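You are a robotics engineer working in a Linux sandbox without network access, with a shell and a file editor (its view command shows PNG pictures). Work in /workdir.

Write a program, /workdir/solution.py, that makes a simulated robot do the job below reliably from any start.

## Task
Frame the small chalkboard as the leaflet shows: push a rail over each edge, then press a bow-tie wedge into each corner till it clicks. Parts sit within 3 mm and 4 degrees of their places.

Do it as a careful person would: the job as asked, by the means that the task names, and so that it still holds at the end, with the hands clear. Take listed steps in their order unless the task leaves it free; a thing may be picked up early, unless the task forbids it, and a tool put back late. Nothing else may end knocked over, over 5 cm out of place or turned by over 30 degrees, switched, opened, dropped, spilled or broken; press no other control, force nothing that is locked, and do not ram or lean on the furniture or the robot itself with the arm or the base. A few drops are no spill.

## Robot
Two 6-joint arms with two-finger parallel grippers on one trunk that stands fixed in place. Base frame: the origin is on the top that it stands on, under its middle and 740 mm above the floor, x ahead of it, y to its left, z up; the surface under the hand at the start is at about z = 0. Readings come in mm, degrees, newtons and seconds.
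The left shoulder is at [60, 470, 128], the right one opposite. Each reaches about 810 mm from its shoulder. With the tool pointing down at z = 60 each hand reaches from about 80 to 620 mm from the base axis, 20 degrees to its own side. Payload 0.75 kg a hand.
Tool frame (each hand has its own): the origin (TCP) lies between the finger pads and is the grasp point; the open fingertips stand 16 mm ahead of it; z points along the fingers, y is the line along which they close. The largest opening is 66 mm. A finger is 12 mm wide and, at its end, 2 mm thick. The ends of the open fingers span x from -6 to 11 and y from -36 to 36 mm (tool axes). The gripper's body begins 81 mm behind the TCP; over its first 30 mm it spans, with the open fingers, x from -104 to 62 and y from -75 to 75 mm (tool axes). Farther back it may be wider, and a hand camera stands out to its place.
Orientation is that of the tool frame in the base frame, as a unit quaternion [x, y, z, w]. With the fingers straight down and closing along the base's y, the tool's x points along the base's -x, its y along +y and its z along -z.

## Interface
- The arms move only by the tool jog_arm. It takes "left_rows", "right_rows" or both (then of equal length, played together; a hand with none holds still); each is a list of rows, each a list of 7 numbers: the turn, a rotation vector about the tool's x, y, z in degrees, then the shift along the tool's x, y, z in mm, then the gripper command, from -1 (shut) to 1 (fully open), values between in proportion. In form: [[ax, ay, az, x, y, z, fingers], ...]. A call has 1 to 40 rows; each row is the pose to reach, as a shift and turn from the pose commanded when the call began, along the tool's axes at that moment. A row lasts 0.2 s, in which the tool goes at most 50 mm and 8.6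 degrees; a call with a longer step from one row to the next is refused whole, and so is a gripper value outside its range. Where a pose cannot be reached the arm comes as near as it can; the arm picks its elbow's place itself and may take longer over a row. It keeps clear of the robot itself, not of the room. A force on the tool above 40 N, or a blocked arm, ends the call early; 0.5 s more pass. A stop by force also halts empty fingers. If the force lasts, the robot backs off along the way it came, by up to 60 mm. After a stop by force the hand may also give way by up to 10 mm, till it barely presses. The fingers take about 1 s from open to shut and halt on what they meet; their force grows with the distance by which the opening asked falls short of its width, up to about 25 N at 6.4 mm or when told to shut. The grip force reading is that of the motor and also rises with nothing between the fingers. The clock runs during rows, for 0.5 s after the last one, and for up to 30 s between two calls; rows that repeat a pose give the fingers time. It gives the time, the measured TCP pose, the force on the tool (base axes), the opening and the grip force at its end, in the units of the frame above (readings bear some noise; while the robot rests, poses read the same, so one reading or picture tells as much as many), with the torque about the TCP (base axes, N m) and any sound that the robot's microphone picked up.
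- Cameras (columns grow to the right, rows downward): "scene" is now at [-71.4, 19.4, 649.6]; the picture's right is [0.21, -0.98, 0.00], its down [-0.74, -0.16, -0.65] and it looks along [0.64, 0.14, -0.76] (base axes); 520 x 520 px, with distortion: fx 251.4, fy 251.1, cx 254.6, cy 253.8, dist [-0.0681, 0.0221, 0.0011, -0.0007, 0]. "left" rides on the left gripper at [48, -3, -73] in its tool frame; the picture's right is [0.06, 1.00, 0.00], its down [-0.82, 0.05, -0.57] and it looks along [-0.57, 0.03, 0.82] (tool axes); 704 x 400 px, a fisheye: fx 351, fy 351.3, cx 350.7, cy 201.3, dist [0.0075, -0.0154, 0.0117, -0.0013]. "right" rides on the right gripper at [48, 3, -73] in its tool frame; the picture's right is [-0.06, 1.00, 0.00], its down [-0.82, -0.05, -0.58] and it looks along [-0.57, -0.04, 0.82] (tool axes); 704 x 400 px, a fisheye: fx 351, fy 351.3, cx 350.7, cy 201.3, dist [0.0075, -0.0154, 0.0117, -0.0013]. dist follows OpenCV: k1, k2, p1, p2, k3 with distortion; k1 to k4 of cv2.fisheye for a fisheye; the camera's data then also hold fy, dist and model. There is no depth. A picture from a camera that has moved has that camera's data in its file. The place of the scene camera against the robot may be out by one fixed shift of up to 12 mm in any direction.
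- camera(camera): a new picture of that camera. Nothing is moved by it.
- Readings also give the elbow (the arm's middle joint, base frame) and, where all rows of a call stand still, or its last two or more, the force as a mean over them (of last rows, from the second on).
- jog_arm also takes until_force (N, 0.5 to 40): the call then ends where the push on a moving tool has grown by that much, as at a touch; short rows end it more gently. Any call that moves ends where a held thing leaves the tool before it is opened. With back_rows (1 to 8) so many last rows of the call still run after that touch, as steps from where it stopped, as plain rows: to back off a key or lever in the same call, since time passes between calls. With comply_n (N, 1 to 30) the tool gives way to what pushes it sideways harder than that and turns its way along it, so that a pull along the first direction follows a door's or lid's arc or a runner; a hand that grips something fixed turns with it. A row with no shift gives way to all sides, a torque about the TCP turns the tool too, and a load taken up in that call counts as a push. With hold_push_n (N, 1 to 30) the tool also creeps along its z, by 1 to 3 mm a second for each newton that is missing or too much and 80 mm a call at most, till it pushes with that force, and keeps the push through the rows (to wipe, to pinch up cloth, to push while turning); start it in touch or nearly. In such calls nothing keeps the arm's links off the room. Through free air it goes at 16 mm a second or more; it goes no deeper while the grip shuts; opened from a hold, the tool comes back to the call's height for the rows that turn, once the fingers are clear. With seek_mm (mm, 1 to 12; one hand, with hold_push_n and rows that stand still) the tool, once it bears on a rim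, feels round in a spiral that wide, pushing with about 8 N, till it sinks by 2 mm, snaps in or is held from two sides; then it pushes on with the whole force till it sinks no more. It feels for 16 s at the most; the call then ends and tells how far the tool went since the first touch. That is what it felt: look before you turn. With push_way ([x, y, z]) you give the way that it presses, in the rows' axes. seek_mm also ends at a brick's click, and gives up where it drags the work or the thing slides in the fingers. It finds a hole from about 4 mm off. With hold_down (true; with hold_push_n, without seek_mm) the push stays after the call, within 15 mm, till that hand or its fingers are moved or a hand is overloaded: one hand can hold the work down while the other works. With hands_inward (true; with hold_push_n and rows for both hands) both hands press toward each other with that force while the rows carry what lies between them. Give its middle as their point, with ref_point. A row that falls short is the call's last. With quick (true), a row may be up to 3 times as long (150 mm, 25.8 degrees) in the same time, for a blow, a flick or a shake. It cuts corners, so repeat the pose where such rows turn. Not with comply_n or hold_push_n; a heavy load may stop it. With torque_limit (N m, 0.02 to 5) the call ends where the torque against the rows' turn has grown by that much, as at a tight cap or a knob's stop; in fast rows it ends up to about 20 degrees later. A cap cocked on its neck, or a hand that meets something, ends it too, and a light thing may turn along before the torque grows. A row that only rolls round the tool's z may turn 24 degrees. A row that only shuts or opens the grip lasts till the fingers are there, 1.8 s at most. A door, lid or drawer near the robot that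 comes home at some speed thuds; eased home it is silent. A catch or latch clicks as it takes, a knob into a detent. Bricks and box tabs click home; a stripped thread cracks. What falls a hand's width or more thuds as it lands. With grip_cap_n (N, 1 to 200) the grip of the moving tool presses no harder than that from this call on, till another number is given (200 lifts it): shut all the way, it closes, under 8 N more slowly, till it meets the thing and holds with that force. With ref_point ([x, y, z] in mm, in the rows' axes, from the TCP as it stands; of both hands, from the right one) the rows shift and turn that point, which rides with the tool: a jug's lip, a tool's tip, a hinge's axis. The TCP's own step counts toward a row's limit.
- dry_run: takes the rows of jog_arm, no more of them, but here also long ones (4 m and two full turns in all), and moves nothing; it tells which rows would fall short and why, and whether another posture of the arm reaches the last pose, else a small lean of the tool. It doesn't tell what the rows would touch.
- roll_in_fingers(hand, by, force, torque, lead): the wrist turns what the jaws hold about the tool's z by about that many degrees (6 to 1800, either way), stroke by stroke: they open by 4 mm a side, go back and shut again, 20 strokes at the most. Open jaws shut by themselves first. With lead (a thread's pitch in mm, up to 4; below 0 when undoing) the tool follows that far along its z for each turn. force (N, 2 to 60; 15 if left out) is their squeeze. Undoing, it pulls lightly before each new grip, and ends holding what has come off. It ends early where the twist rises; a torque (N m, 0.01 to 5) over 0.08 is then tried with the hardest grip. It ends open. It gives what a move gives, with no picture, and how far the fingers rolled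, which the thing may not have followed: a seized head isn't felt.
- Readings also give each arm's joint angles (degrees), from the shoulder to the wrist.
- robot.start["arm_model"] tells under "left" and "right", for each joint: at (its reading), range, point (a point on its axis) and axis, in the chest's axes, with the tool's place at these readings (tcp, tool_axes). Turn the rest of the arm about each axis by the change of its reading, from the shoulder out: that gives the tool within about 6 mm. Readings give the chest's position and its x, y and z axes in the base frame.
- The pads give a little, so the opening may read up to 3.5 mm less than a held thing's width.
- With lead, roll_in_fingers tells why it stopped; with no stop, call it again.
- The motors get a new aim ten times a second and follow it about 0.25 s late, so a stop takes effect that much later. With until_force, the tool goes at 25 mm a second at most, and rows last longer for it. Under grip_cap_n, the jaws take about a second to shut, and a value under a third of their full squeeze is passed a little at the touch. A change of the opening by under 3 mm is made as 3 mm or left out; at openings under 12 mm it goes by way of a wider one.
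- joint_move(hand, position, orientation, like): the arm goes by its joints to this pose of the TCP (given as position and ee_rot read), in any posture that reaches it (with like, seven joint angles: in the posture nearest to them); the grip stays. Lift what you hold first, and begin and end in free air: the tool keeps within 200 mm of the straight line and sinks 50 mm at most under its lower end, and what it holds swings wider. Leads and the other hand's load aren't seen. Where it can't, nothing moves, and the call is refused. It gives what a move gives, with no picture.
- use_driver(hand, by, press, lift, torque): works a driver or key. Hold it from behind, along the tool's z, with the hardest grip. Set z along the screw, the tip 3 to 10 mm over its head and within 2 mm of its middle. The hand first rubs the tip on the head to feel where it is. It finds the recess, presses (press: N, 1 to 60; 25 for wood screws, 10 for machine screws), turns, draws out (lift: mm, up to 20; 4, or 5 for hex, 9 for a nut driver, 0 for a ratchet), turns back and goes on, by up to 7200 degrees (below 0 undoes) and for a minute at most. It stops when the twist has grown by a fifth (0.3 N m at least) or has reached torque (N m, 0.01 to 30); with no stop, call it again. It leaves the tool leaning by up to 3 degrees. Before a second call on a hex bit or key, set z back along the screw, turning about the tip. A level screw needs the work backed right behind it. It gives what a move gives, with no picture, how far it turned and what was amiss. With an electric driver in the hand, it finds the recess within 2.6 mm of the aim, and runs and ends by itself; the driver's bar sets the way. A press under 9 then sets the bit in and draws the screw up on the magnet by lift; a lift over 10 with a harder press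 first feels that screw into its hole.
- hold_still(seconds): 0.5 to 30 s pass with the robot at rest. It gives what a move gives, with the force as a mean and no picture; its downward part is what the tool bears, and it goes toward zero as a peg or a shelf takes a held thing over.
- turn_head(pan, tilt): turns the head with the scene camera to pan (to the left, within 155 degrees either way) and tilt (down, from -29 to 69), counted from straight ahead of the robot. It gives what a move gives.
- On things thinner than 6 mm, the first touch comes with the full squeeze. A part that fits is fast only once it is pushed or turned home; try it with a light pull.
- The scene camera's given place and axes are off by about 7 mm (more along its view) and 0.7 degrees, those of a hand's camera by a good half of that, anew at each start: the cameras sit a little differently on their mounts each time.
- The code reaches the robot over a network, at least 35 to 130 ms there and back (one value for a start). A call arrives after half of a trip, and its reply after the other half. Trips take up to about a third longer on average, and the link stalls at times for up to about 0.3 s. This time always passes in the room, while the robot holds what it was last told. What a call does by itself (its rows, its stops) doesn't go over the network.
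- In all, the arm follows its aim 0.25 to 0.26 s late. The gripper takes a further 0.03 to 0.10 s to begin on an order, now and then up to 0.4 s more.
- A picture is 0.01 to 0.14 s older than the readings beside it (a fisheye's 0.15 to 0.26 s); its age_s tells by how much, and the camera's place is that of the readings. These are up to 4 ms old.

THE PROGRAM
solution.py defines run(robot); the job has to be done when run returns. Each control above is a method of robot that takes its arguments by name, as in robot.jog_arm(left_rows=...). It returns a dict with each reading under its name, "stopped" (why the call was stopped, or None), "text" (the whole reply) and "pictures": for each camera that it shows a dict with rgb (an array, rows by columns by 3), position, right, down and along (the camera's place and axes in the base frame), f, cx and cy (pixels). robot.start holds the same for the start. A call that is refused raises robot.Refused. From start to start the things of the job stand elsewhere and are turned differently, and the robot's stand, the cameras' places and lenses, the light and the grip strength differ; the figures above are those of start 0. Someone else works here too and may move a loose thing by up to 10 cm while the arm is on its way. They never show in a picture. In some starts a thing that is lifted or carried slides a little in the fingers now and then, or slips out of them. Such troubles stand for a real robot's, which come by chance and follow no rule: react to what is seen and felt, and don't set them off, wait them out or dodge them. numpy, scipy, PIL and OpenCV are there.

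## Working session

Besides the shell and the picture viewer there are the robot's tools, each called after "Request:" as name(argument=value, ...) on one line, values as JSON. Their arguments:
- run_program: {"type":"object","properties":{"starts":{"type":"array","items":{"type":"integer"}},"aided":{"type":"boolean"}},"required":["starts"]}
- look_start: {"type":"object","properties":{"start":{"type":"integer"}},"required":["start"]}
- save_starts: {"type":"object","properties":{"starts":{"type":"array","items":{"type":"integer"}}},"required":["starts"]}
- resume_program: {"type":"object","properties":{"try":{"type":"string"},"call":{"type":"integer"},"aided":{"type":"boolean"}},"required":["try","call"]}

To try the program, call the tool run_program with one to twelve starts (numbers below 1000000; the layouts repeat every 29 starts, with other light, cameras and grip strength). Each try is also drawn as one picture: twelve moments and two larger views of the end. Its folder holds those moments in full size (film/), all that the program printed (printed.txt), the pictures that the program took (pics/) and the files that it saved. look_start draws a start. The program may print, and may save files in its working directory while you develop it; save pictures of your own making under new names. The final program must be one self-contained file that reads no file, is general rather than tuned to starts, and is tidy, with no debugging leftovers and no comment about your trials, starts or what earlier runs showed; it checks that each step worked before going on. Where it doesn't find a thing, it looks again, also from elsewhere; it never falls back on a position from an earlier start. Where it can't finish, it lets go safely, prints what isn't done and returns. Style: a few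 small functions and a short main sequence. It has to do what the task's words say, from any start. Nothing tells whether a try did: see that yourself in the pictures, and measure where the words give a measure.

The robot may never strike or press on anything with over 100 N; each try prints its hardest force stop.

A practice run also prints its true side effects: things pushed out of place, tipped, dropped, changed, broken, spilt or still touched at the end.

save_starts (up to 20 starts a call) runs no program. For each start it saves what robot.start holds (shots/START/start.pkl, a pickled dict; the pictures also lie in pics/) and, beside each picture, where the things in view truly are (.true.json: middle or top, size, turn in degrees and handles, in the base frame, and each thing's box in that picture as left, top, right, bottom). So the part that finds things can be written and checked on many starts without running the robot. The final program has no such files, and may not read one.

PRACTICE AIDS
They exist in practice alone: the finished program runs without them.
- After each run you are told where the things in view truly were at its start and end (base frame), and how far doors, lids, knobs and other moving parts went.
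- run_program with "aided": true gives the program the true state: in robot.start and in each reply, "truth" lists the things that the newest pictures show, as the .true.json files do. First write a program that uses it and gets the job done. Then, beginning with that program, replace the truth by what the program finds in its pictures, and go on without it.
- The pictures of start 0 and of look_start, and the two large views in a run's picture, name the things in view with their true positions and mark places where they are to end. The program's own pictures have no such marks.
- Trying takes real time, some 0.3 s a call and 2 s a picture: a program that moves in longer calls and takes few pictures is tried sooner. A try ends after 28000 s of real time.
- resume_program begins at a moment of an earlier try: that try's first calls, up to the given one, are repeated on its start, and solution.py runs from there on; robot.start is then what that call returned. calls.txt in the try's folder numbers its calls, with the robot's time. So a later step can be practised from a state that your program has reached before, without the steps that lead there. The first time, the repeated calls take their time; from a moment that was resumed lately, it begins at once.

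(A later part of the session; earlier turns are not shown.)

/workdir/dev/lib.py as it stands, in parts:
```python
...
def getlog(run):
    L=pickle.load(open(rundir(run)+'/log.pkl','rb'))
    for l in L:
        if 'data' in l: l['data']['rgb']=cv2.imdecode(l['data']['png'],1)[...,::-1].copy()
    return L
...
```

Request:
run_program(starts=[35,36,38,39,41,42,46,47,48,49,51,52])

```text
start 35: the program ran to its end; ended at 1341 s after 726 calls; force stops 0; side effects: none; picture: runs/064_start35/film.png
truly, at the start (base frame, mm): grooved frame rail middle [363.0, 394.0, 11.0], turned -15.0 degrees; grooved frame rail middle [259.0, -80.0, 11.0], turned 168.0 degrees; grooved frame rail middle [207.0, -194.0, 11.0], turned 14.0 degrees; grooved frame rail middle [206.0, 300.0, 11.0], turned 0.0 degrees; bow-tie wedge middle [405.0, 510.0, 7.0], turned 38.0 degrees; bow-tie wedge middle [349.0, 265.0, 7.0], turned 173.0 degrees; bow-tie wedge middle [486.0, -160.0, 7.0], turned 76.0 degrees; bow-tie wedge middle [352.0, -3.0, 7.0], turned 0.0 degrees; frame leaflet middle [504.0, 115.0, 133.0], turned -89.0 degrees; small lettered chalkboard middle [260.0, 125.0, 8.0], turned -90.0 degrees; pumpkin rib middle [330.0, -349.0, 67.0], turned 90.0 degrees; pumpkin rib middle [265.0, -349.0, 67.0], turned 90.0 degrees; pumpkin rib middle [200.0, -349.0, 67.0], turned 90.0 degrees; mug middle [535.0, 685.0, 48.0], turned 60.0 degrees
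truly, at the end (base frame, mm): grooved frame rail middle [258.0, 219.0, 11.0], turned -178.0 degrees; grooved frame rail middle [263.0, 35.0, 11.0], turned 2.0 degrees; grooved frame rail middle [168.0, 124.0, 11.0], turned -89.0 degrees; grooved frame rail middle [353.0, 130.0, 11.0], turned 92.0 degrees; bow-tie wedge middle [173.0, 34.0, 20.0], turned -89.0 degrees; bow-tie wedge middle [352.0, 40.0, 20.0], turned -179.0 degrees; bow-tie wedge middle [168.0, 214.0, 20.0], turned -178.0 degrees; bow-tie wedge middle [348.0, 220.0, 20.0], turned -89.0 degrees; pumpkin rib middle [265.0, -349.0, 67.0], turned 90.0 degrees; pumpkin rib middle [200.0, -349.0, 67.0], turned 90.0 degrees; pumpkin rib middle [330.0, -349.0, 67.0], turned 90.0 degrees; slotted oak stand middle [265.0, -535.0, 64.0], turned -90.0 degrees; lantern roof middle [185.0, 672.0, 34.0], turned -88.0 degrees; pumpkin leaflet middle [519.0, -535.0, 133.0], turned -90.0 degrees; grooved corner post middle [280.0, 800.0, 70.0], turned 90.0 degrees; grooved corner post middle [210.0, 800.0, 70.0], turned 0.0 degrees
The chalkboard is framed.
cpu 40.178754044 calls 726 pics 100

start 36: the program ran to its end; ended at 2245 s after 1162 calls; force stops 2, the hardest at 40 N; side effects: none; picture: runs/064_start36/film.png
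truly, at the start (base frame, mm): grooved frame rail middle [371.0, 390.0, 11.0], turned -172.0 degrees; grooved frame rail middle [488.0, 62.0, 11.0], turned -89.0 degrees; grooved frame rail middle [388.0, -133.0, 11.0], turned 5.0 degrees; grooved frame rail middle [150.0, 181.0, 11.0], turned 163.0 degrees; bow-tie wedge middle [251.0, 501.0, 7.0], turned 103.0 degrees; bow-tie wedge middle [528.0, 386.0, 7.0], turned -70.0 degrees; bow-tie wedge middle [256.0, -196.0, 7.0], turned 103.0 degrees; bow-tie wedge middle [300.0, -38.0, 7.0], turned -145.0 degrees; small lettered chalkboard middle [360.0, 125.0, 8.0], turned -90.0 degrees; lantern roof middle [285.0, 672.0, 34.0], turned -88.0 degrees; pumpkin rib middle [300.0, -349.0, 67.0], turned 90.0 degrees; frame leaflet middle [619.0, 125.0, 133.0], turned -90.0 degrees; pumpkin rib middle [365.0, -349.0, 67.0], turned 90.0 degrees; grooved corner post middle [380.0, 800.0, 70.0], turned 90.0 degrees; pumpkin rib middle [430.0, -349.0, 67.0], turned 90.0 degrees; grooved corner post middle [310.0, 800.0, 70.0], turned 0.0 degrees
truly, at the end (base frame, mm): grooved frame rail middle [367.0, 216.0, 11.0], turned 178.0 degrees; grooved frame rail middle [360.0, 32.0, 11.0], turned -2.0 degrees; grooved frame rail middle [456.0, 120.0, 11.0], turned 88.0 degrees; grooved frame rail middle [271.0, 127.0, 11.0], turned -92.0 degrees; bow-tie wedge middle [450.0, 30.0, 20.0], turned -2.0 degrees; bow-tie wedge middle [457.0, 210.0, 20.0], turned 88.0 degrees; bow-tie wedge middle [277.0, 217.0, 20.0], turned 178.0 degrees; bow-tie wedge middle [270.0, 37.0, 20.0], turned 88.0 degrees; pumpkin rib middle [300.0, -349.0, 67.0], turned 90.0 degrees; pumpkin rib middle [365.0, -349.0, 67.0], turned 90.0 degrees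; pumpkin rib middle [430.0, -349.0, 67.0], turned 90.0 degrees; slotted oak stand middle [365.0, -535.0, 64.0], turned -90.0 degrees; lantern roof middle [285.0, 672.0, 34.0], turned -88.0 degrees; carrying ring middle [150.0, 730.0, 24.0], turned -60.0 degrees; grooved corner post middle [310.0, 800.0, 70.0], turned 0.0 degrees; grooved corner post middle [380.0, 800.0, 70.0], turned 90.0 degrees
The chalkboard is framed.
cpu 66.004387747 calls 1162 pics 162

start 38: the program ran to its end; ended at 1822 s after 913 calls; force stops 0; side effects: none; picture: runs/064_start38/film.png
truly, at the start (base frame, mm): grooved frame rail middle [303.0, 445.0, 11.0], turned -52.0 degrees; grooved frame rail middle [256.0, -61.0, 11.0], turned -3.0 degrees; grooved frame rail middle [205.0, -130.0, 11.0], turned 1.0 degrees; grooved frame rail middle [260.0, 310.0, 11.0], turned 180.0 degrees; bow-tie wedge middle [317.0, 242.0, 7.0], turned -80.0 degrees; bow-tie wedge middle [111.0, 162.0, 7.0], turned -146.0 degrees; bow-tie wedge middle [145.0, 78.0, 7.0], turned -76.0 degrees; bow-tie wedge middle [319.0, -231.0, 7.0], turned 175.0 degrees; pumpkin leaflet middle [519.0, -535.0, 133.0], turned -90.0 degrees; pumpkin rib middle [330.0, -349.0, 67.0], turned 90.0 degrees; pumpkin rib middle [265.0, -349.0, 67.0], turned 90.0 degrees; slotted oak stand middle [265.0, -535.0, 64.0], turned -90.0 degrees; pumpkin rib middle [200.0, -349.0, 67.0], turned 90.0 degrees; small lettered chalkboard middle [260.0, 125.0, 8.0], turned -90.0 degrees; lantern roof middle [185.0, 672.0, 34.0], turned -88.0 degrees; frame leaflet middle [490.0, 81.0, 133.0], turned -89.0 degrees
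truly, at the end (base frame, mm): grooved frame rail middle [259.0, 219.0, 11.0], turned -180.0 degrees; grooved frame rail middle [260.0, 35.0, 11.0], turned 0.0 degrees; grooved frame rail middle [167.0, 127.0, 11.0], turned -90.0 degrees; grooved frame rail middle [351.0, 127.0, 11.0], turned 90.0 degrees; bow-tie wedge middle [350.0, 37.0, 20.0], turned 0.0 degrees; bow-tie wedge middle [170.0, 37.0, 20.0], turned 90.0 degrees; bow-tie wedge middle [349.0, 217.0, 20.0], turned -90.0 degrees; bow-tie wedge middle [169.0, 217.0, 20.0], turned 0.0 degrees; pumpkin rib middle [265.0, -349.0, 67.0], turned 90.0 degrees; pumpkin rib middle [200.0, -349.0, 67.0], turned 90.0 degrees; pumpkin rib middle [330.0, -349.0, 67.0], turned 90.0 degrees; slotted oak stand middle [265.0, -535.0, 64.0], turned -90.0 degrees; lantern roof middle [185.0, 672.0, 34.0], turned -88.0 degrees; pumpkin leaflet middle [519.0, -535.0, 133.0], turned -90.0 degrees; grooved corner post middle [280.0, 800.0, 70.0], turned 90.0 degrees; grooved corner post middle [210.0, 800.0, 70.0], turned 0.0 degrees
The chalkboard is framed.
cpu 52.538767055 calls 913 pics 116

start 39: the program ran to its end; ended at 1773 s after 906 calls; force stops 0; side effects: none; picture: runs/064_start39/film.png
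truly, at the start (base frame, mm): grooved frame rail middle [349.0, 372.0, 11.0], turned 179.0 degrees; grooved frame rail middle [318.0, -7.0, 11.0], turned 8.0 degrees; grooved frame rail middle [267.0, -128.0, 11.0], turned 21.0 degrees; grooved frame rail middle [291.0, 273.0, 11.0], turned 176.0 degrees; bow-tie wedge middle [310.0, 448.0, 7.0], turned 104.0 degrees; bow-tie wedge middle [549.0, 482.0, 7.0], turned 7.0 degrees; bow-tie wedge middle [468.0, -190.0, 7.0], turned 50.0 degrees; bow-tie wedge middle [277.0, -222.0, 7.0], turned 29.0 degrees; small lettered chalkboard middle [360.0, 125.0, 8.0], turned -90.0 degrees; frame leaflet middle [619.0, 125.0, 133.0], turned -90.0 degrees; pumpkin rib middle [365.0, -349.0, 67.0], turned 90.0 degrees; pumpkin rib middle [300.0, -349.0, 67.0], turned 90.0 degrees; pumpkin rib middle [430.0, -349.0, 67.0], turned 90.0 degrees; lantern roof middle [285.0, 672.0, 34.0], turned -88.0 degrees
truly, at the end (base frame, mm): grooved frame rail middle [358.0, 219.0, 11.0], turned 179.0 degrees; grooved frame rail middle [266.0, 128.0, 11.0], turned -90.0 degrees; grooved frame rail middle [358.0, 35.0, 11.0], turned 0.0 degrees; grooved frame rail middle [451.0, 126.0, 11.0], turned 90.0 degrees; bow-tie wedge middle [268.0, 38.0, 20.0], turned -90.0 degrees; bow-tie wedge middle [448.0, 36.0, 20.0], turned 179.0 degrees; bow-tie wedge middle [449.0, 216.0, 20.0], turned 90.0 degrees; bow-tie wedge middle [268.0, 218.0, 20.0], turned -180.0 degrees; pumpkin rib middle [300.0, -349.0, 67.0], turned 90.0 degrees; pumpkin rib middle [365.0, -349.0, 67.0], turned 90.0 degrees; pumpkin rib middle [430.0, -349.0, 67.0], turned 90.0 degrees; slotted oak stand middle [365.0, -535.0, 64.0], turned -90.0 degrees; lantern roof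 middle [285.0, 672.0, 34.0], turned -88.0 degrees; carrying ring middle [150.0, 730.0, 24.0], turned -60.0 degrees; grooved corner post middle [310.0, 800.0, 70.0], turned 0.0 degrees; grooved corner post middle [380.0, 800.0, 70.0], turned 90.0 degrees
The chalkboard is framed.
cpu 49.564878042 calls 906 pics 121

start 41: the program ran to its end; ended at 1306 s after 739 calls; force stops 0; side effects: none; picture: runs/064_start41/film.png
truly, at the start (base frame, mm): grooved frame rail middle [331.0, 423.0, 11.0], turned 174.0 degrees; grooved frame rail middle [309.0, -3.0, 11.0], turned 3.0 degrees; grooved frame rail middle [428.0, -98.0, 11.0], turned -11.0 degrees; grooved frame rail middle [142.0, 240.0, 11.0], turned -148.0 degrees; bow-tie wedge middle [279.0, 495.0, 7.0], turned 14.0 degrees; bow-tie wedge middle [525.0, 480.0, 7.0], turned 123.0 degrees; bow-tie wedge middle [508.0, -205.0, 7.0], turned 7.0 degrees; bow-tie wedge middle [343.0, -247.0, 7.0], turned -158.0 degrees; small lettered chalkboard middle [360.0, 125.0, 8.0], turned -90.0 degrees; frame leaflet middle [609.0, 182.0, 133.0], turned -94.0 degrees; pumpkin rib middle [300.0, -349.0, 67.0], turned 90.0 degrees; pumpkin rib middle [365.0, -349.0, 67.0], turned 90.0 degrees; pumpkin rib middle [430.0, -349.0, 67.0], turned 90.0 degrees; lantern roof middle [285.0, 672.0, 34.0], turned -88.0 degrees
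truly, at the end (base frame, mm): grooved frame rail middle [359.0, 214.0, 11.0], turned -180.0 degrees; grooved frame rail middle [268.0, 121.0, 11.0], turned -89.0 degrees; grooved frame rail middle [362.0, 30.0, 11.0], turned 1.0 degrees; grooved frame rail middle [452.0, 123.0, 11.0], turned 91.0 degrees; bow-tie wedge middle [271.0, 31.0, 20.0], turned -90.0 degrees; bow-tie wedge middle [452.0, 33.0, 20.0], turned -180.0 degrees; bow-tie wedge middle [449.0, 213.0, 20.0], turned 91.0 degrees; bow-tie wedge middle [269.0, 212.0, 20.0], turned 1.0 degrees; pumpkin rib middle [300.0, -349.0, 67.0], turned 90.0 degrees; pumpkin rib middle [365.0, -349.0, 67.0], turned 90.0 degrees; pumpkin rib middle [430.0, -349.0, 67.0], turned 90.0 degrees; slotted oak stand middle [365.0, -535.0, 64.0], turned -90.0 degrees; lantern roof middle [285.0, 672.0, 34.0], turned -88.0 degrees; carrying ring middle [150.0, 730.0, 24.0], turned -60.0 degrees; grooved corner post middle [310.0, 800.0, 70.0], turned 0.0 degrees; grooved corner post middle [380.0, 800.0, 70.0], turned 90.0 degrees
The chalkboard is framed.
cpu 41.382924806 calls 739 pics 100

start 42: the program ran to its end; ended at 1250 s after 674 calls; force stops 0; side effects: none; picture: runs/064_start42/film.png
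truly, at the start (base frame, mm): grooved frame rail middle [313.0, 392.0, 11.0], turned -167.0 degrees; grooved frame rail middle [315.0, -24.0, 11.0], turned 161.0 degrees; grooved frame rail middle [446.0, -115.0, 11.0], turned -1.0 degrees; grooved frame rail middle [249.0, 302.0, 11.0], turned 175.0 degrees; bow-tie wedge middle [182.0, 140.0, 7.0], turned 0.0 degrees; bow-tie wedge middle [483.0, 462.0, 7.0], turned -104.0 degrees; bow-tie wedge middle [287.0, -139.0, 7.0], turned 161.0 degrees; bow-tie wedge middle [380.0, -205.0, 7.0], turned 177.0 degrees; frame leaflet middle [586.0, 185.0, 133.0], turned -90.0 degrees; small lettered chalkboard middle [360.0, 125.0, 8.0], turned -90.0 degrees; pumpkin rib middle [365.0, -349.0, 67.0], turned 90.0 degrees; pumpkin rib middle [300.0, -349.0, 67.0], turned 90.0 degrees; pumpkin rib middle [430.0, -349.0, 67.0], turned 90.0 degrees; lantern roof middle [285.0, 672.0, 34.0], turned -88.0 degrees
truly, at the end (base frame, mm): grooved frame rail middle [362.0, 217.0, 11.0], turned 180.0 degrees; grooved frame rail middle [270.0, 125.0, 11.0], turned -90.0 degrees; grooved frame rail middle [361.0, 33.0, 11.0], turned 0.0 degrees; grooved frame rail middle [454.0, 124.0, 11.0], turned 90.0 degrees; bow-tie wedge middle [451.0, 34.0, 20.0], turned 179.0 degrees; bow-tie wedge middle [271.0, 35.0, 20.0], turned 89.0 degrees; bow-tie wedge middle [453.0, 214.0, 20.0], turned -90.0 degrees; bow-tie wedge middle [272.0, 215.0, 20.0], turned 0.0 degrees; pumpkin rib middle [300.0, -349.0, 67.0], turned 90.0 degrees; pumpkin rib middle [365.0, -349.0, 67.0], turned 90.0 degrees; pumpkin rib middle [430.0, -349.0, 67.0], turned 90.0 degrees; slotted oak stand middle [365.0, -535.0, 64.0], turned -90.0 degrees; lantern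 roof middle [285.0, 672.0, 34.0], turned -88.0 degrees; carrying ring middle [150.0, 730.0, 24.0], turned -60.0 degrees; grooved corner post middle [310.0, 800.0, 70.0], turned 0.0 degrees; grooved corner post middle [380.0, 800.0, 70.0], turned 90.0 degrees
The chalkboard is framed.
cpu 37.482323963 calls 674 pics 97

start 46: the program ran to its end; ended at 2941 s after 1492 calls; force stops 0; side effects: none; picture: runs/064_start46/film.png
truly, at the start (base frame, mm): grooved frame rail middle [327.0, 376.0, 11.0], turned 177.0 degrees; grooved frame rail middle [307.0, -3.0, 11.0], turned -173.0 degrees; grooved frame rail middle [338.0, -107.0, 11.0], turned -16.0 degrees; grooved frame rail middle [336.0, 318.0, 11.0], turned -180.0 degrees; bow-tie wedge middle [179.0, 159.0, 7.0], turned 72.0 degrees; bow-tie wedge middle [322.0, 446.0, 7.0], turned -35.0 degrees; bow-tie wedge middle [530.0, -89.0, 7.0], turned 88.0 degrees; bow-tie wedge middle [345.0, -277.0, 7.0], turned -168.0 degrees; small lettered chalkboard middle [360.0, 125.0, 8.0], turned -90.0 degrees; pumpkin rib middle [365.0, -349.0, 67.0], turned 90.0 degrees; pumpkin rib middle [300.0, -349.0, 67.0], turned 90.0 degrees; pumpkin rib middle [430.0, -349.0, 67.0], turned 90.0 degrees; frame leaflet middle [598.0, 184.0, 133.0], turned -93.0 degrees
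truly, at the end (base frame, mm): grooved frame rail middle [355.0, 219.0, 11.0], turned 179.0 degrees; grooved frame rail middle [263.0, 127.0, 11.0], turned -90.0 degrees; grooved frame rail middle [355.0, 34.0, 11.0], turned -1.0 degrees; grooved frame rail middle [447.0, 125.0, 11.0], turned 90.0 degrees; bow-tie wedge middle [265.0, 37.0, 20.0], turned -90.0 degrees; bow-tie wedge middle [445.0, 35.0, 20.0], turned 179.0 degrees; bow-tie wedge middle [446.0, 215.0, 20.0], turned 90.0 degrees; bow-tie wedge middle [265.0, 218.0, 20.0], turned 0.0 degrees; pumpkin rib middle [300.0, -349.0, 67.0], turned 90.0 degrees; pumpkin rib middle [365.0, -349.0, 67.0], turned 90.0 degrees; pumpkin rib middle [430.0, -349.0, 67.0], turned 90.0 degrees; slotted oak stand middle [365.0, -535.0, 64.0], turned -90.0 degrees; lantern roof middle [285.0, 672.0, 34.0], turned -88.0 degrees; carrying ring middle [150.0, 730.0, 24.0], turned -60.0 degrees; grooved corner post middle [310.0, 800.0, 70.0], turned 0.0 degrees; grooved corner post middle [380.0, 800.0, 70.0], turned 90.0 degrees
The chalkboard is framed.
cpu 83.575030389 calls 1492 pics 163

start 47: the program ran to its end; ended at 1158 s after 654 calls; force stops 0; side effects: none; picture: runs/064_start47/film.png
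truly, at the start (base frame, mm): grooved frame rail middle [348.0, 401.0, 11.0], turned -172.0 degrees; grooved frame rail middle [297.0, -24.0, 11.0], turned -4.0 degrees; grooved frame rail middle [351.0, -112.0, 11.0], turned 4.0 degrees; grooved frame rail middle [279.0, 274.0, 11.0], turned 173.0 degrees; bow-tie wedge middle [331.0, 474.0, 7.0], turned 83.0 degrees; bow-tie wedge middle [451.0, 492.0, 7.0], turned -87.0 degrees; bow-tie wedge middle [290.0, -221.0, 7.0], turned -119.0 degrees; bow-tie wedge middle [228.0, 60.0, 7.0], turned 65.0 degrees; small lettered chalkboard middle [360.0, 125.0, 8.0], turned -90.0 degrees; frame leaflet middle [591.0, 212.0, 133.0], turned -93.0 degrees; pumpkin rib middle [300.0, -349.0, 67.0], turned 90.0 degrees; pumpkin rib middle [365.0, -349.0, 67.0], turned 90.0 degrees; pumpkin rib middle [430.0, -349.0, 67.0], turned 90.0 degrees; lantern roof middle [285.0, 672.0, 34.0], turned -88.0 degrees
truly, at the end (base frame, mm): grooved frame rail middle [364.0, 219.0, 11.0], turned 180.0 degrees; grooved frame rail middle [271.0, 127.0, 11.0], turned -91.0 degrees; grooved frame rail middle [361.0, 34.0, 11.0], turned 0.0 degrees; grooved frame rail middle [455.0, 126.0, 11.0], turned 89.0 degrees; bow-tie wedge middle [271.0, 37.0, 20.0], turned -91.0 degrees; bow-tie wedge middle [451.0, 36.0, 20.0], turned -1.0 degrees; bow-tie wedge middle [274.0, 218.0, 20.0], turned -1.0 degrees; bow-tie wedge middle [454.0, 216.0, 20.0], turned 89.0 degrees; pumpkin rib middle [300.0, -349.0, 67.0], turned 90.0 degrees; pumpkin rib middle [365.0, -349.0, 67.0], turned 90.0 degrees; pumpkin rib middle [430.0, -349.0, 67.0], turned 90.0 degrees; slotted oak stand middle [365.0, -535.0, 64.0], turned -90.0 degrees; lantern roof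 middle [285.0, 672.0, 34.0], turned -88.0 degrees; carrying ring middle [150.0, 730.0, 24.0], turned -60.0 degrees; grooved corner post middle [310.0, 800.0, 70.0], turned 0.0 degrees; grooved corner post middle [380.0, 800.0, 70.0], turned 90.0 degrees
The chalkboard is framed.
cpu 34.03008033 calls 654 pics 97

start 48: the program ran to its end; ended at 1429 s after 747 calls; force stops 0; side effects: none; picture: runs/064_start48/film.png
truly, at the start (base frame, mm): grooved frame rail middle [222.0, 284.0, 11.0], turned -172.0 degrees; grooved frame rail middle [177.0, -63.0, 11.0], turned -1.0 degrees; grooved frame rail middle [164.0, -161.0, 11.0], turned 0.0 degrees; grooved frame rail middle [112.0, 125.0, 11.0], turned 96.0 degrees; bow-tie wedge middle [337.0, 491.0, 7.0], turned -53.0 degrees; bow-tie wedge middle [379.0, 246.0, 7.0], turned 124.0 degrees; bow-tie wedge middle [372.0, -216.0, 7.0], turned 61.0 degrees; bow-tie wedge middle [241.0, -250.0, 7.0], turned 128.0 degrees; small lettered chalkboard middle [260.0, 125.0, 8.0], turned -90.0 degrees; frame leaflet middle [518.0, 96.0, 133.0], turned -90.0 degrees; pumpkin rib middle [265.0, -349.0, 67.0], turned 90.0 degrees; pumpkin rib middle [330.0, -349.0, 67.0], turned 90.0 degrees; pumpkin rib middle [200.0, -349.0, 67.0], turned 90.0 degrees
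truly, at the end (base frame, mm): grooved frame rail middle [258.0, 218.0, 11.0], turned -179.0 degrees; grooved frame rail middle [352.0, 127.0, 11.0], turned 91.0 degrees; grooved frame rail middle [261.0, 34.0, 11.0], turned 1.0 degrees; grooved frame rail middle [168.0, 125.0, 11.0], turned -89.0 degrees; bow-tie wedge middle [171.0, 35.0, 20.0], turned -90.0 degrees; bow-tie wedge middle [351.0, 37.0, 20.0], turned 1.0 degrees; bow-tie wedge middle [349.0, 217.0, 20.0], turned 91.0 degrees; bow-tie wedge middle [168.0, 215.0, 20.0], turned 1.0 degrees; pumpkin rib middle [265.0, -349.0, 67.0], turned 90.0 degrees; pumpkin rib middle [200.0, -349.0, 67.0], turned 90.0 degrees; pumpkin rib middle [330.0, -349.0, 67.0], turned 90.0 degrees; slotted oak stand middle [265.0, -535.0, 64.0], turned -90.0 degrees; lantern roof middle [185.0, 672.0, 34.0], turned -88.0 degrees; pumpkin leaflet middle [519.0, -535.0, 133.0], turned -90.0 degrees; grooved corner post middle [280.0, 800.0, 70.0], turned 90.0 degrees; grooved corner post middle [210.0, 800.0, 70.0], turned 0.0 degrees
The chalkboard is framed.
cpu 49.626317017 calls 747 pics 101

start 49: the program ran to its end; ended at 1141 s after 649 calls; force stops 0; side effects: none; picture: runs/064_start49/film.png
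truly, at the start (base frame, mm): grooved frame rail middle [314.0, 424.0, 11.0], turned -179.0 degrees; grooved frame rail middle [274.0, 14.0, 11.0], turned -18.0 degrees; grooved frame rail middle [318.0, -90.0, 11.0], turned -5.0 degrees; grooved frame rail middle [264.0, 347.0, 11.0], turned -177.0 degrees; bow-tie wedge middle [278.0, 507.0, 7.0], turned 110.0 degrees; bow-tie wedge middle [426.0, 504.0, 7.0], turned 34.0 degrees; bow-tie wedge middle [488.0, -126.0, 7.0], turned 66.0 degrees; bow-tie wedge middle [203.0, -174.0, 7.0], turned -20.0 degrees; slotted oak stand middle [315.0, -485.0, 64.0], turned -90.0 degrees; pumpkin leaflet middle [569.0, -485.0, 133.0], turned -90.0 degrees; pumpkin rib middle [380.0, -299.0, 67.0], turned 90.0 degrees; pumpkin rib middle [315.0, -299.0, 67.0], turned 90.0 degrees; pumpkin rib middle [250.0, -299.0, 67.0], turned 90.0 degrees; lantern roof middle [235.0, 722.0, 34.0], turned -88.0 degrees; small lettered chalkboard middle [310.0, 175.0, 8.0], turned -90.0 degrees; mug middle [585.0, 735.0, 48.0], turned 60.0 degrees
truly, at the end (base frame, mm): grooved frame rail middle [312.0, 271.0, 11.0], turned 180.0 degrees; grooved frame rail middle [219.0, 180.0, 11.0], turned -90.0 degrees; grooved frame rail middle [311.0, 87.0, 11.0], turned 0.0 degrees; grooved frame rail middle [403.0, 178.0, 11.0], turned 90.0 degrees; bow-tie wedge middle [221.0, 90.0, 20.0], turned -90.0 degrees; bow-tie wedge middle [401.0, 89.0, 20.0], turned 179.0 degrees; bow-tie wedge middle [402.0, 268.0, 20.0], turned 89.0 degrees; bow-tie wedge middle [222.0, 270.0, 20.0], turned -180.0 degrees; pumpkin rib middle [250.0, -299.0, 67.0], turned 90.0 degrees; pumpkin rib middle [315.0, -299.0, 67.0], turned 90.0 degrees; pumpkin rib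 middle [380.0, -299.0, 67.0], turned 90.0 degrees; slotted oak stand middle [315.0, -485.0, 64.0], turned -90.0 degrees; lantern roof middle [235.0, 722.0, 34.0], turned -88.0 degrees; pumpkin leaflet middle [573.0, -491.0, 133.0], turned -91.0 degrees; small lettered chalkboard middle [312.0, 179.0, 8.0], turned -90.0 degrees; grooved corner post middle [260.0, 850.0, 70.0], turned 0.0 degrees
The chalkboard is framed.
cpu 34.614187543 calls 649 pics 94

start 51: the program ran to its end; ended at 1094 s after 597 calls; force stops 0; side effects: none; picture: runs/064_start51/film.png
truly, at the start (base frame, mm): grooved frame rail middle [381.0, 467.0, 11.0], turned -164.0 degrees; grooved frame rail middle [308.0, 56.0, 11.0], turned -170.0 degrees; grooved frame rail middle [291.0, -66.0, 11.0], turned 179.0 degrees; grooved frame rail middle [394.0, 615.0, 11.0], turned -24.0 degrees; bow-tie wedge middle [415.0, 338.0, 7.0], turned -175.0 degrees; bow-tie wedge middle [347.0, 360.0, 7.0], turned 85.0 degrees; bow-tie wedge middle [227.0, -186.0, 7.0], turned 80.0 degrees; bow-tie wedge middle [466.0, 70.0, 7.0], turned 72.0 degrees; pumpkin rib middle [300.0, -249.0, 67.0], turned 90.0 degrees; pumpkin rib middle [365.0, -249.0, 67.0], turned 90.0 degrees; small lettered chalkboard middle [360.0, 225.0, 8.0], turned -90.0 degrees; pumpkin rib middle [430.0, -249.0, 67.0], turned 90.0 degrees; frame leaflet middle [619.0, 225.0, 133.0], turned -90.0 degrees
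truly, at the end (base frame, mm): grooved frame rail middle [453.0, 224.0, 11.0], turned 91.0 degrees; grooved frame rail middle [362.0, 132.0, 11.0], turned 0.0 degrees; grooved frame rail middle [268.0, 223.0, 11.0], turned -89.0 degrees; grooved frame rail middle [360.0, 316.0, 11.0], turned -180.0 degrees; bow-tie wedge middle [271.0, 133.0, 20.0], turned 91.0 degrees; bow-tie wedge middle [452.0, 135.0, 20.0], turned -180.0 degrees; bow-tie wedge middle [227.0, -186.0, 7.0], turned 80.0 degrees; bow-tie wedge middle [450.0, 314.0, 20.0], turned 90.0 degrees; pumpkin rib middle [300.0, -249.0, 67.0], turned 90.0 degrees; pumpkin rib middle [365.0, -249.0, 67.0], turned 90.0 degrees; slotted oak stand middle [365.0, -435.0, 64.0], turned -90.0 degrees; pumpkin rib middle [430.0, -249.0, 67.0], turned 90.0 degrees; small lettered chalkboard middle [361.0, 224.0, 8.0], turned -90.0 degrees; lantern roof middle [285.0, 772.0, 34.0], turned -88.0 degrees; pumpkin leaflet middle [619.0, -435.0, 133.0], turned -90.0 degrees
Gave up: the right camera does not find the board. Not done: press in wedge 4
cpu 42.525635408 calls 597 pics 97

start 52: the program ran to its end; ended at 817 s after 413 calls; force stops 0; side effects: none; picture: runs/064_start52/film.png
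truly, at the start (base frame, mm): grooved frame rail middle [294.0, 386.0, 11.0], turned -168.0 degrees; grooved frame rail middle [372.0, -59.0, 11.0], turned -3.0 degrees; grooved frame rail middle [448.0, -156.0, 11.0], turned 160.0 degrees; grooved frame rail middle [269.0, 272.0, 11.0], turned -173.0 degrees; bow-tie wedge middle [426.0, 279.0, 7.0], turned -64.0 degrees; bow-tie wedge middle [367.0, 479.0, 7.0], turned 166.0 degrees; bow-tie wedge middle [383.0, 8.0, 7.0], turned -19.0 degrees; bow-tie wedge middle [213.0, -226.0, 7.0], turned -63.0 degrees; small lettered chalkboard middle [360.0, 125.0, 8.0], turned -90.0 degrees; pumpkin rib middle [365.0, -349.0, 67.0], turned 90.0 degrees; pumpkin rib middle [300.0, -349.0, 67.0], turned 90.0 degrees; pumpkin rib middle [430.0, -349.0, 67.0], turned 90.0 degrees; frame leaflet middle [593.0, 238.0, 133.0], turned -93.0 degrees
truly, at the end (base frame, mm): grooved frame rail middle [294.0, 386.0, 11.0], turned -168.0 degrees; grooved frame rail middle [539.0, 93.0, 11.0], turned 90.0 degrees; grooved frame rail middle [395.0, 17.0, 11.0], turned -14.0 degrees; grooved frame rail middle [267.0, 127.0, 11.0], turned -89.0 degrees; bow-tie wedge middle [198.0, 49.0, 7.0], turned -136.0 degrees; bow-tie wedge middle [367.0, 479.0, 7.0], turned 166.0 degrees; bow-tie wedge middle [196.0, -14.0, 7.0], turned 45.0 degrees; bow-tie wedge middle [213.0, -226.0, 7.0], turned -63.0 degrees; pumpkin rib middle [300.0, -349.0, 67.0], turned 90.0 degrees; pumpkin rib middle [365.0, -349.0, 67.0], turned 90.0 degrees; pumpkin rib middle [430.0, -349.0, 67.0], turned 90.0 degrees; slotted oak stand middle [365.0, -535.0, 64.0], turned -90.0 degrees; lantern roof middle [285.0, 672.0, 34.0], turned -88.0 degrees; carrying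 ring middle [150.0, 730.0, 24.0], turned -60.0 degrees; grooved corner post middle [310.0, 800.0, 70.0], turned 0.0 degrees; grooved corner post middle [380.0, 800.0, 70.0], turned 90.0 degrees
Gave up: the fingers met something beside a part. Not done: push on rail 4, press in wedge 1, press in wedge 2, press in wedge 3, press in wedge 4
cpu 61.869927975 calls 413 pics 75
```

```bash
cd /workdir; python dev/sum.py 64 | cut -c1-330
```

```text
== 064_start35 The chalkboard is framed. | cpu 40.178754044 calls 726 pics 100
  24 r270: R ste | 82 r0: det R slid2 R ste [128 look a part is not where it was] | 129 r0: R ste | 172 r90: det slid3 ste | 234 r180: slid6 slid4 ste 
  278 w270: (-2.5 -2.3) ste (-1.4 -1.8) ste (0.0 -0.1) slid4 (-0.1 -0.0) sink4.5s snapF20 
  389 w0: (0.1 -0.8) slid2 slid3 (0.3 -0.9) sink4.6 snapF18 
  457 w90: (-0.3 -0.7) slid2 (-0.2 -0.6) sink1.1sss slid3 (-0.2 -0.3) sink2.8 (0.4 0.1) sink4.2 snapF20 
  614 w180: (-1.8 -2.5) ste (-0.3 -0.7) det R slid3 (-0.0 -0.6) sink4.5s snapF20
== 064_start36 The chalkboard is framed. | cpu 66.004387747 calls 1162 pics 162
  24 r270: ste | 71 r0: det #91 stopped in row 9 (left hand): the held thing left the tool; ; [91 fetch a part slipped out of the fingers] loc | 103 r0: ste | 151 r90: det R ste | 231 r180: #249 stopped in row 7 (left hand): the force on the tool changed ; ste 
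  274 w270: (-0.2 0.5) slid2 (-0.1 0.5) sink-1.7ss (0.1 0.6) sink #317 stopped in row 9 (left hand): the held thing left the tool; ; [317 sink a part slipped out of the fingers] loc lay loc lay R loc 
  384 w270: (-0.2 0.6) slid3 (-0.3 0.6) sink-1.2ss slid4 (-11.6 5.4) [435 insert the rails do not meet in a corner] #437 stopped in row 10 (left hand): the held thing left the tool;; loc loc 
  462 w270: 
  462 r270: ste | 489 r0: ste (0.1 1.9) (-0.1 2.0) sink4.3 snapF13 
  584 w0: (-0.3 2.6) ste (0.1 0.7) (0.0 0.6) sink3.3 snapF20 
  677 w90: (-0.8 1.1) ste (0.1 -0.5) det R (0.2 -0.4) sink4.3 #789 stopped in row 3 (left hand): the force on the tool passed i; #824 stopped in row 3 (left hand): the force on the tool passed i; [826 fit_wedge a wedge did not click] loc lay [848 grasp the fingers met something beside a part] loc lay loc lay R loc lay R loc 
  942 w90: (0.2 0.1) slid2 (0.2 0.3) sink2.7s (-0.2 0.2) sink2.3s (0.2 0.2) sink3.3 snapF14 
  1057 w180: (-2.6 1.6) ste (-0.8 -0.6) det R slid2 slid2 slid3 (-0.6 -0.5) sink5.8 snapF11
== 064_start38 The chalkboard is framed. | cpu 52.538767055 calls 913 pics 116
  24 r270: det [32 look a part is not where it was] 
  34 r270: det slid2 R ste | 112 r0: R ste | 170 r90: det slid2 #185 stopped in row 18 (left hand): the held thing left the tool;; [185 carry a part slipped out of the fingers] loc lay loc lay R loc lay R loc lay R loc | 304 r90: det ste | 355 r180: ste 
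  402 w270: (-0.4 -0.9) slid2 slid2 (0.1 -0.9) sink4.1s snapF25 
  472 w0: (-0.3 -1.6) ste (-0.1 -0.2) slid2 (-0.1 -0.2) sink4.3 snapF10 
  554 w90: (-0.9 -0.5) (-0.7 -0.6) sink3.6s snapF12 
  627 w180: (-1.0 -0.1) det R slid3 slid2 (-1.0 -0.2) sink1.8sss (-0.4 0.1) sink-2.3ss (-0.4 0.3) sink0.8s (-0.6 0.3) sink0.4ss (-0.5 0.1) sink-2.6 [816 insert a wedge does not go into its socket] loc 
  837 w180: (-0.5 0.1) slid2 (-0.4 0.1) sink2.8 snapF19
== 064_start39 The chalkboard is framed. | cpu 49.564878042 calls 906 pics 121
  24 r270: ste | 69 r0: R ste | 124 r90: ste | 174 r180: ste 
  223 w270: (-0.3 -1.3) ste (0.3 -0.8) [261 grasp the fingers missed a part] 
  263 w270: (0.4 -0.8) slid3 (0.3 -0.8) sink4.1s snapF10 
  323 w0: (-0.7 -1.4) ste (-0.0 -0.5) slid4 (-0.1 -0.6) sink-3.1 #384 stopped in row 14 (left hand): the held thing left the tool;; [384 carry a part slipped out of the fingers] loc lay loc lay R loc lay R loc lay R loc 
  501 w0: (-0.2 -0.3) (-0.1 -0.3) sink4.3s snapF16 
  570 w90: (-1.5 0.9) det R slid2 slid2 slid2 (-1.6 1.1) sink-1.4sss (-1.6 0.9) sink-0.7ssss (-1.5 0.6) sink4.0s snapF16 
  728 w180: (-0.7 -0.1) det R slid2 slid2 #767 stopped in row 29 (left hand): the held thing left the tool;; [767 carry a part slipped out of the fingers] loc lay loc 
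  807 w180: (-0.8 -0.1) slid3 (-0.8 -0.2) sink-1.3ss (-0.8 -0.1) sink3.8s snapF14
== 064_start41 The chalkboard is framed. | cpu 41.382924806 calls 739 pics 100
  24 r270: ste | 67 r0: R ste | 127 r90: [135 look a part is not where it was] | 137 r90: ste | 192 r180: ste 
  241 w270: (-0.8 0.3) slid2 (-0.6 0.3) sink0.4ss (-1.1 0.6) sink2.5sss (0.1 -0.4) sink0.3ss (0.1 -0.5) sink2.3s (-0.4 -0.4) sink1.0sss [394 insert a wedge does not go into its socket] loc 
  415 w270: (-0.3 -0.5) slid2 (-0.2 -0.5) sink3.9 snapF21 
  480 w0: (-1.1 -1.7) ste (0.0 -0.7) (0.1 -0.8) sink2.4ss snapF20 
  563 w90: (-1.0 1.3) ste (-0.1 -0.3) det R slid2 slid2 (-0.1 -0.2) sink3.8 snapF8 
  659 w180: (0.0 -0.2) det R slid3 (-0.0 -0.2) sink4.5 snapF12
== 064_start42 The chalkboard is framed. | cpu 37.482323963 calls 674 pics 97
  24 r270: ste | 68 r0: R ste [110 grasp the fingers missed a part] | 112 r0: ste [116 look a part is not where it was] | 117 r0: R ste | 164 r90: det ste | 212 r180: ste 
  256 w270: (-0.6 0.7) det slid2 (-0.4 0.7) sink5.4ss snapF14 
  338 w0: (-0.4 -1.2) ste (-0.2 -0.6) slid2 (-0.2 -0.7) sink3.3 snapF17 
  431 w90: (-0.4 -0.9) (-0.3 -0.8) sink-1.4ss (-0.9 -1.1) sink1.4ssss snapF14 
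  544 w180: (-3.7 0.3) ste (-1.7 -1.4) ste (-0.9 0.1) det R slid2 slid2 (-0.8 0.0) sink4.7 snapF15
== 064_start46 The chalkboard is framed. | cpu 83.575030389 calls 1492 pics 163
  24 r270: det [41 look a part is not where it was] 
  43 r270: ste | 98 r0: [127 look a part is not where it was] | 128 r0: R ste | 185 r90: det ste | 241 r180: ste 
  293 w270: (-0.9 0.3) slid2 (-0.3 0.1) sink5.1s snapF17 
  379 w0: (-0.2 -0.4) det [402 look a part is not where it was] 
  405 w0: (-0.2 -0.5) det [428 look a part is not where it was] loc loc 
  446 w0: (-0.1 -0.4) det [468 look a part is not where it was] 
  470 w0: (-0.2 -0.4) det [492 look a part is not where it was] loc loc 
  509 w0: (-0.1 -0.4) det [532 look a part is not where it was] 
  535 w0: (-0.1 -0.5) (-0.1 -0.5) sink4.2 snapF17 
  598 w90: (-0.8 0.2) det R slid2 (-0.6 0.4) sink1.1ssss (0.3 0.3) sink0.8sss (0.2 0.2) sink-1.2sss (-1.1 -0.3) sink0.0sss (-1.4 -0.3) sink0.8ssss [775 insert a wedge does not go into its socket] loc 
  797 w90: (-1.3 0.1) (-1.0 0.2) sink0.7sss (-0.2 0.3) sink3.0s (0.1 0.3) sink2.7 (0.3 0.4) sink0.1ss (0.2 0.0) sink3.0s snapF15 
  1011 w180: (-1.2 1.0) ste (-0.7 0.6) det R slid3 (-0.4 0.5) sink4.4s [1098 look a part is not where it was] loc lay loc 
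  1140 w180: (0.3 0.5) slid2 (0.4 0.4) sink2.6 (0.2 0.0) sink2.5 (0.4 -0.1) sink2.5sss (0.2 0.1) sink2.8 (0.3 -0.2) sink-1.5ss [1293 insert a wedge does not go into its socket] loc 
  1313 w180: (-0.1 -0.1) slid2 (0.4 -0.3) sink2.7 [1364 look a part is not where it was] loc lay #1383 stopped in row 6 (left hand): the force on the tool changed ; [1383 grasp the fingers met something beside a part] loc lay loc 
  1423 w180: (0.1 0.4) slid2 (0.4 0.3) sink4.1 snapF15
== 064_start47 The chalkboard is framed. | cpu 34.03008033 calls 654 pics 97
  24 r270: det slid2 ste | 95 r0: R ste | 168 r90: det ste | 217 r180: ste 
  261 w270: (-1.4 -1.1) ste (0.2 0.3) slid2 (0.2 0.3) sink5.0 snapF15 
  345 w0: (0.1 0.2) (0.5 0.1) sink4.3 snapF18 
  414 w90: (-0.4 -0.2) slid2 (-0.6 -0.2) sink-1.5ss (-0.7 -0.3) sink3.1s snapF14 
  514 w180: (-2.3 0.4) ste (-0.6 -1.1) ste (-0.1 0.4) det R slid3 slid2 (0.1 0.4) sink3.3 snapF18
== 064_start48 The chalkboard is framed. | cpu 49.626317017 calls 747 pics 101
  24 r270: slid3 ste | 69 r0: R ste | 127 r90: det slid6 [145 carry a part has slid to the fingertips] loc | 165 r90: det slid2 slid5 ste | 233 r180: #246 stopped in row 6 (left hand): the held thing left the tool; ; [246 fetch a part slipped out of the fingers] loc | 259 r180: ste 
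  312 w270: (-0.3 -0.2) slid2 #333 stopped in row 26 (left hand): the held thing left the tool;; [333 carry a part slipped out of the fingers] loc 
  346 w270: (-0.3 -0.2) slid2 (-0.2 -0.3) sink5.0 snapF14 
  414 w0: (-0.0 -0.2) slid3 (0.3 -0.2) sink6.0 snapF25 
  484 w90: (-1.3 -0.2) det R slid2 slid2 (-1.2 -0.2) sink0.1sss (-2.0 -0.5) sink-0.0ss (-1.7 -0.1) sink2.8s snapF19 
  656 w180: (-1.6 0.8) det R slid2 (-1.5 0.8) sink3.9s snapF21
== 064_start49 The chalkboard is framed. | cpu 34.614187543 calls 649 pics 94
  24 r270: ste | 68 r0: R ste | 127 r90: det ste | 171 r180: ste 
  221 w270: (-0.0 -1.9) ste (0.3 -2.4) ste (0.1 -0.4) slid2 (0.1 -0.3) sink3.6ss snapF19 
  333 w0: (-1.8 -1.1) ste (0.3 0.3) (0.4 0.3) sink4.0s snapF12 
  428 w90: (-0.3 -0.5) det R slid3 (-0.0 -0.4) sink-1.2ss (-1.0 -1.0) sink3.9s snapF20 
  556 w180: (-1.7 -1.0) ste (-0.5 0.2) slid3 slid2 (-0.4 0.1) sink2.5s snapF12
== 064_start51 Gave up: the right camera does not find the board. Not done: press in wedge 4 | cpu 42.525635408 calls 597 pics 97
  24 r270: ste | 68 r0: det [96 look a part is not where it was] | 97 r0: ste | 142 r90: det slid2 ste | 210 r180: det slid3 det ste 
  276 w270: (-0.1 -0.5) slid2 (-0.1 -0.5) sink4.4 snapF19 
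  346 w0: (0.1 -0.7) slid3 (0.1 -0.7) sink5.4 snapF20 
  419 w90: (-0.1 -0.7) slid2 (-0.2 -0.7) sink2.7 snapF10 
  485 w180: (-0.3 0.4) det [497 calibrate the right camera does not find the board] 
  499 w180: (-0.4 0.3) det [511 calibrate the right camera does not find the board] 
  513 w180: (-0.3 0.3) det [525 calibrate the right camera does not find the board] 
  527 w180: (-0.3 0.3) det [539 calibrate the right camera does not find the board] 
  541 w180: (-0.3 0.3) det [553 calibrate the right camera does not find the board] 
  555 w180: (-0.4 0.3) det [567 calibrate the right camera does not find the board] 
  569 w180: (-0.3 0.3) det [581 calibrate the right camera does not find the board] 
  583 w180: (-0.3 0.3) det [595 calibrate the right camera does not find the board]
== 064_start52 Gave up: the fingers met something beside a part. Not done: push on rail 4, press in wedge 1, press in wedge 2, press in wedge 3, press in wedge 4 | cpu 61.869927975 calls 413 pics 75
  24 r270: slid3 ste | 76 r0: det [84 look a part is not where it was] | 86 r0: det R ste [169 look a part is not where it was] | 170 r0: [172 survey the board has been moved] | 172 r0: ste | 194 r90: det R det ste | 265 r180: det slid2 #280 stopped in row 10 (left hand): the held thing left the tool;; [280 carry a part slipped 
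```

```bash
cd /workdir; awk '$1>=485 && $1<=499' runs/064_start51/trace.txt | cut -c1-250; echo; python dev/sum.py 64/52 | tail -1 | cut -c300-1500; cd dev; python - <<'E'
from lib import *
print([(l['call'],l['arm'],l['tag']) for l in getlog('64/51') if 485<=l['call']<=499])
E
```

```text
485      . move True z 93.0 miss [-1.7   0.43 -1.62] [-0.11  0.21 -0.1 ] F [-2.8  0.8 -2.5]
485  SNAP 485
485  fit_wedge  180
485    close_corner  180
489         gaps [ 0.52 -0.3   0.57] [-1.02  0.31 -0.34] [-0.52 -0.9   0.07] [-0.33  0.36 -0.3 ] share 1.00
489    survey 
492      board 0.50 [9. 6.] -1.9
492     -> B[362.06 231.     1.86] R[269.74 227.91 -87.87] R[364.92 139.06   1.56] R[454.78 234.06  91.9 ] R[ 358.78  322.78 -178.18] W[274.37 138.38 -42.97] W[ 454.54  144.01 -133.44] W[448.95 323.19 136.75] W[ 234. -175.  120.] 0.6s
492    fetch  W[ 234. -175.  120.] ([ 268.65  317.92 -133.03] [268.65 317.92  46.97]) 16 (left)
492      easiest () W[ 234. -175.  120.] 16 14
492       -> None 0.0s
492      detours  W[ 234. -175.  120.] ([ 268.65  317.92 -133.03] [268.65 317.92  46.97]) 16
492       -> <24> 0.0s
492      easiest <24> W[ 234. -175.  120.] 16 150
492        calibrate right
497          measure True [0.91 0.  ] B[361.8  230.57   1.86] jit 0.02 0.01 [-1.01  1.17 -1.69  0.1   2.55  0.11  0.78  1.28]
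497          !! calibrate Trouble('the right camera does not find the board')
497        !! easiest Trouble('the right camera does not find the board')
497      !! fetch Trouble('the right camera does not find the board')
497    !! fit_wedge Trouble('the right camera does not find the board')
497  let_go right
498  let_go left
499  fit_wedge  180
499    close_corner  180

ol;; [280 carry a part slipped out of the fingers] loc lay loc | 318 r180: slid6 [336 carry a part slipped in the fingers] loc | 354 r180: [357 survey the board has been moved] | 357 r180: det #367 stopped in row 5 (left hand): the force on the tool changed ; [367 grasp the fingers met something beside a part] | 368 r180: det #379 stopped in row 4 (left hand): the force on the tool changed ; [379 grasp the fingers met something beside a part] | 380 r180: det #390 stopped in row 6 (left hand): the force on the tool changed ; [390 grasp the fingers met something beside a part] | 391 r180: det #401 stopped in row 6 (left hand): the force on the tool changed ; [401 grasp the fingers met something beside a part] | 402 r180: det #412 stopped in row 5 (left hand): the force on the tool changed ; [412 grasp the fingers met something beside a part]
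[(489, 'left', 'close_corner'), (494, 'right', 'calibrate'), (497, 'right', 'calibrate')]
```

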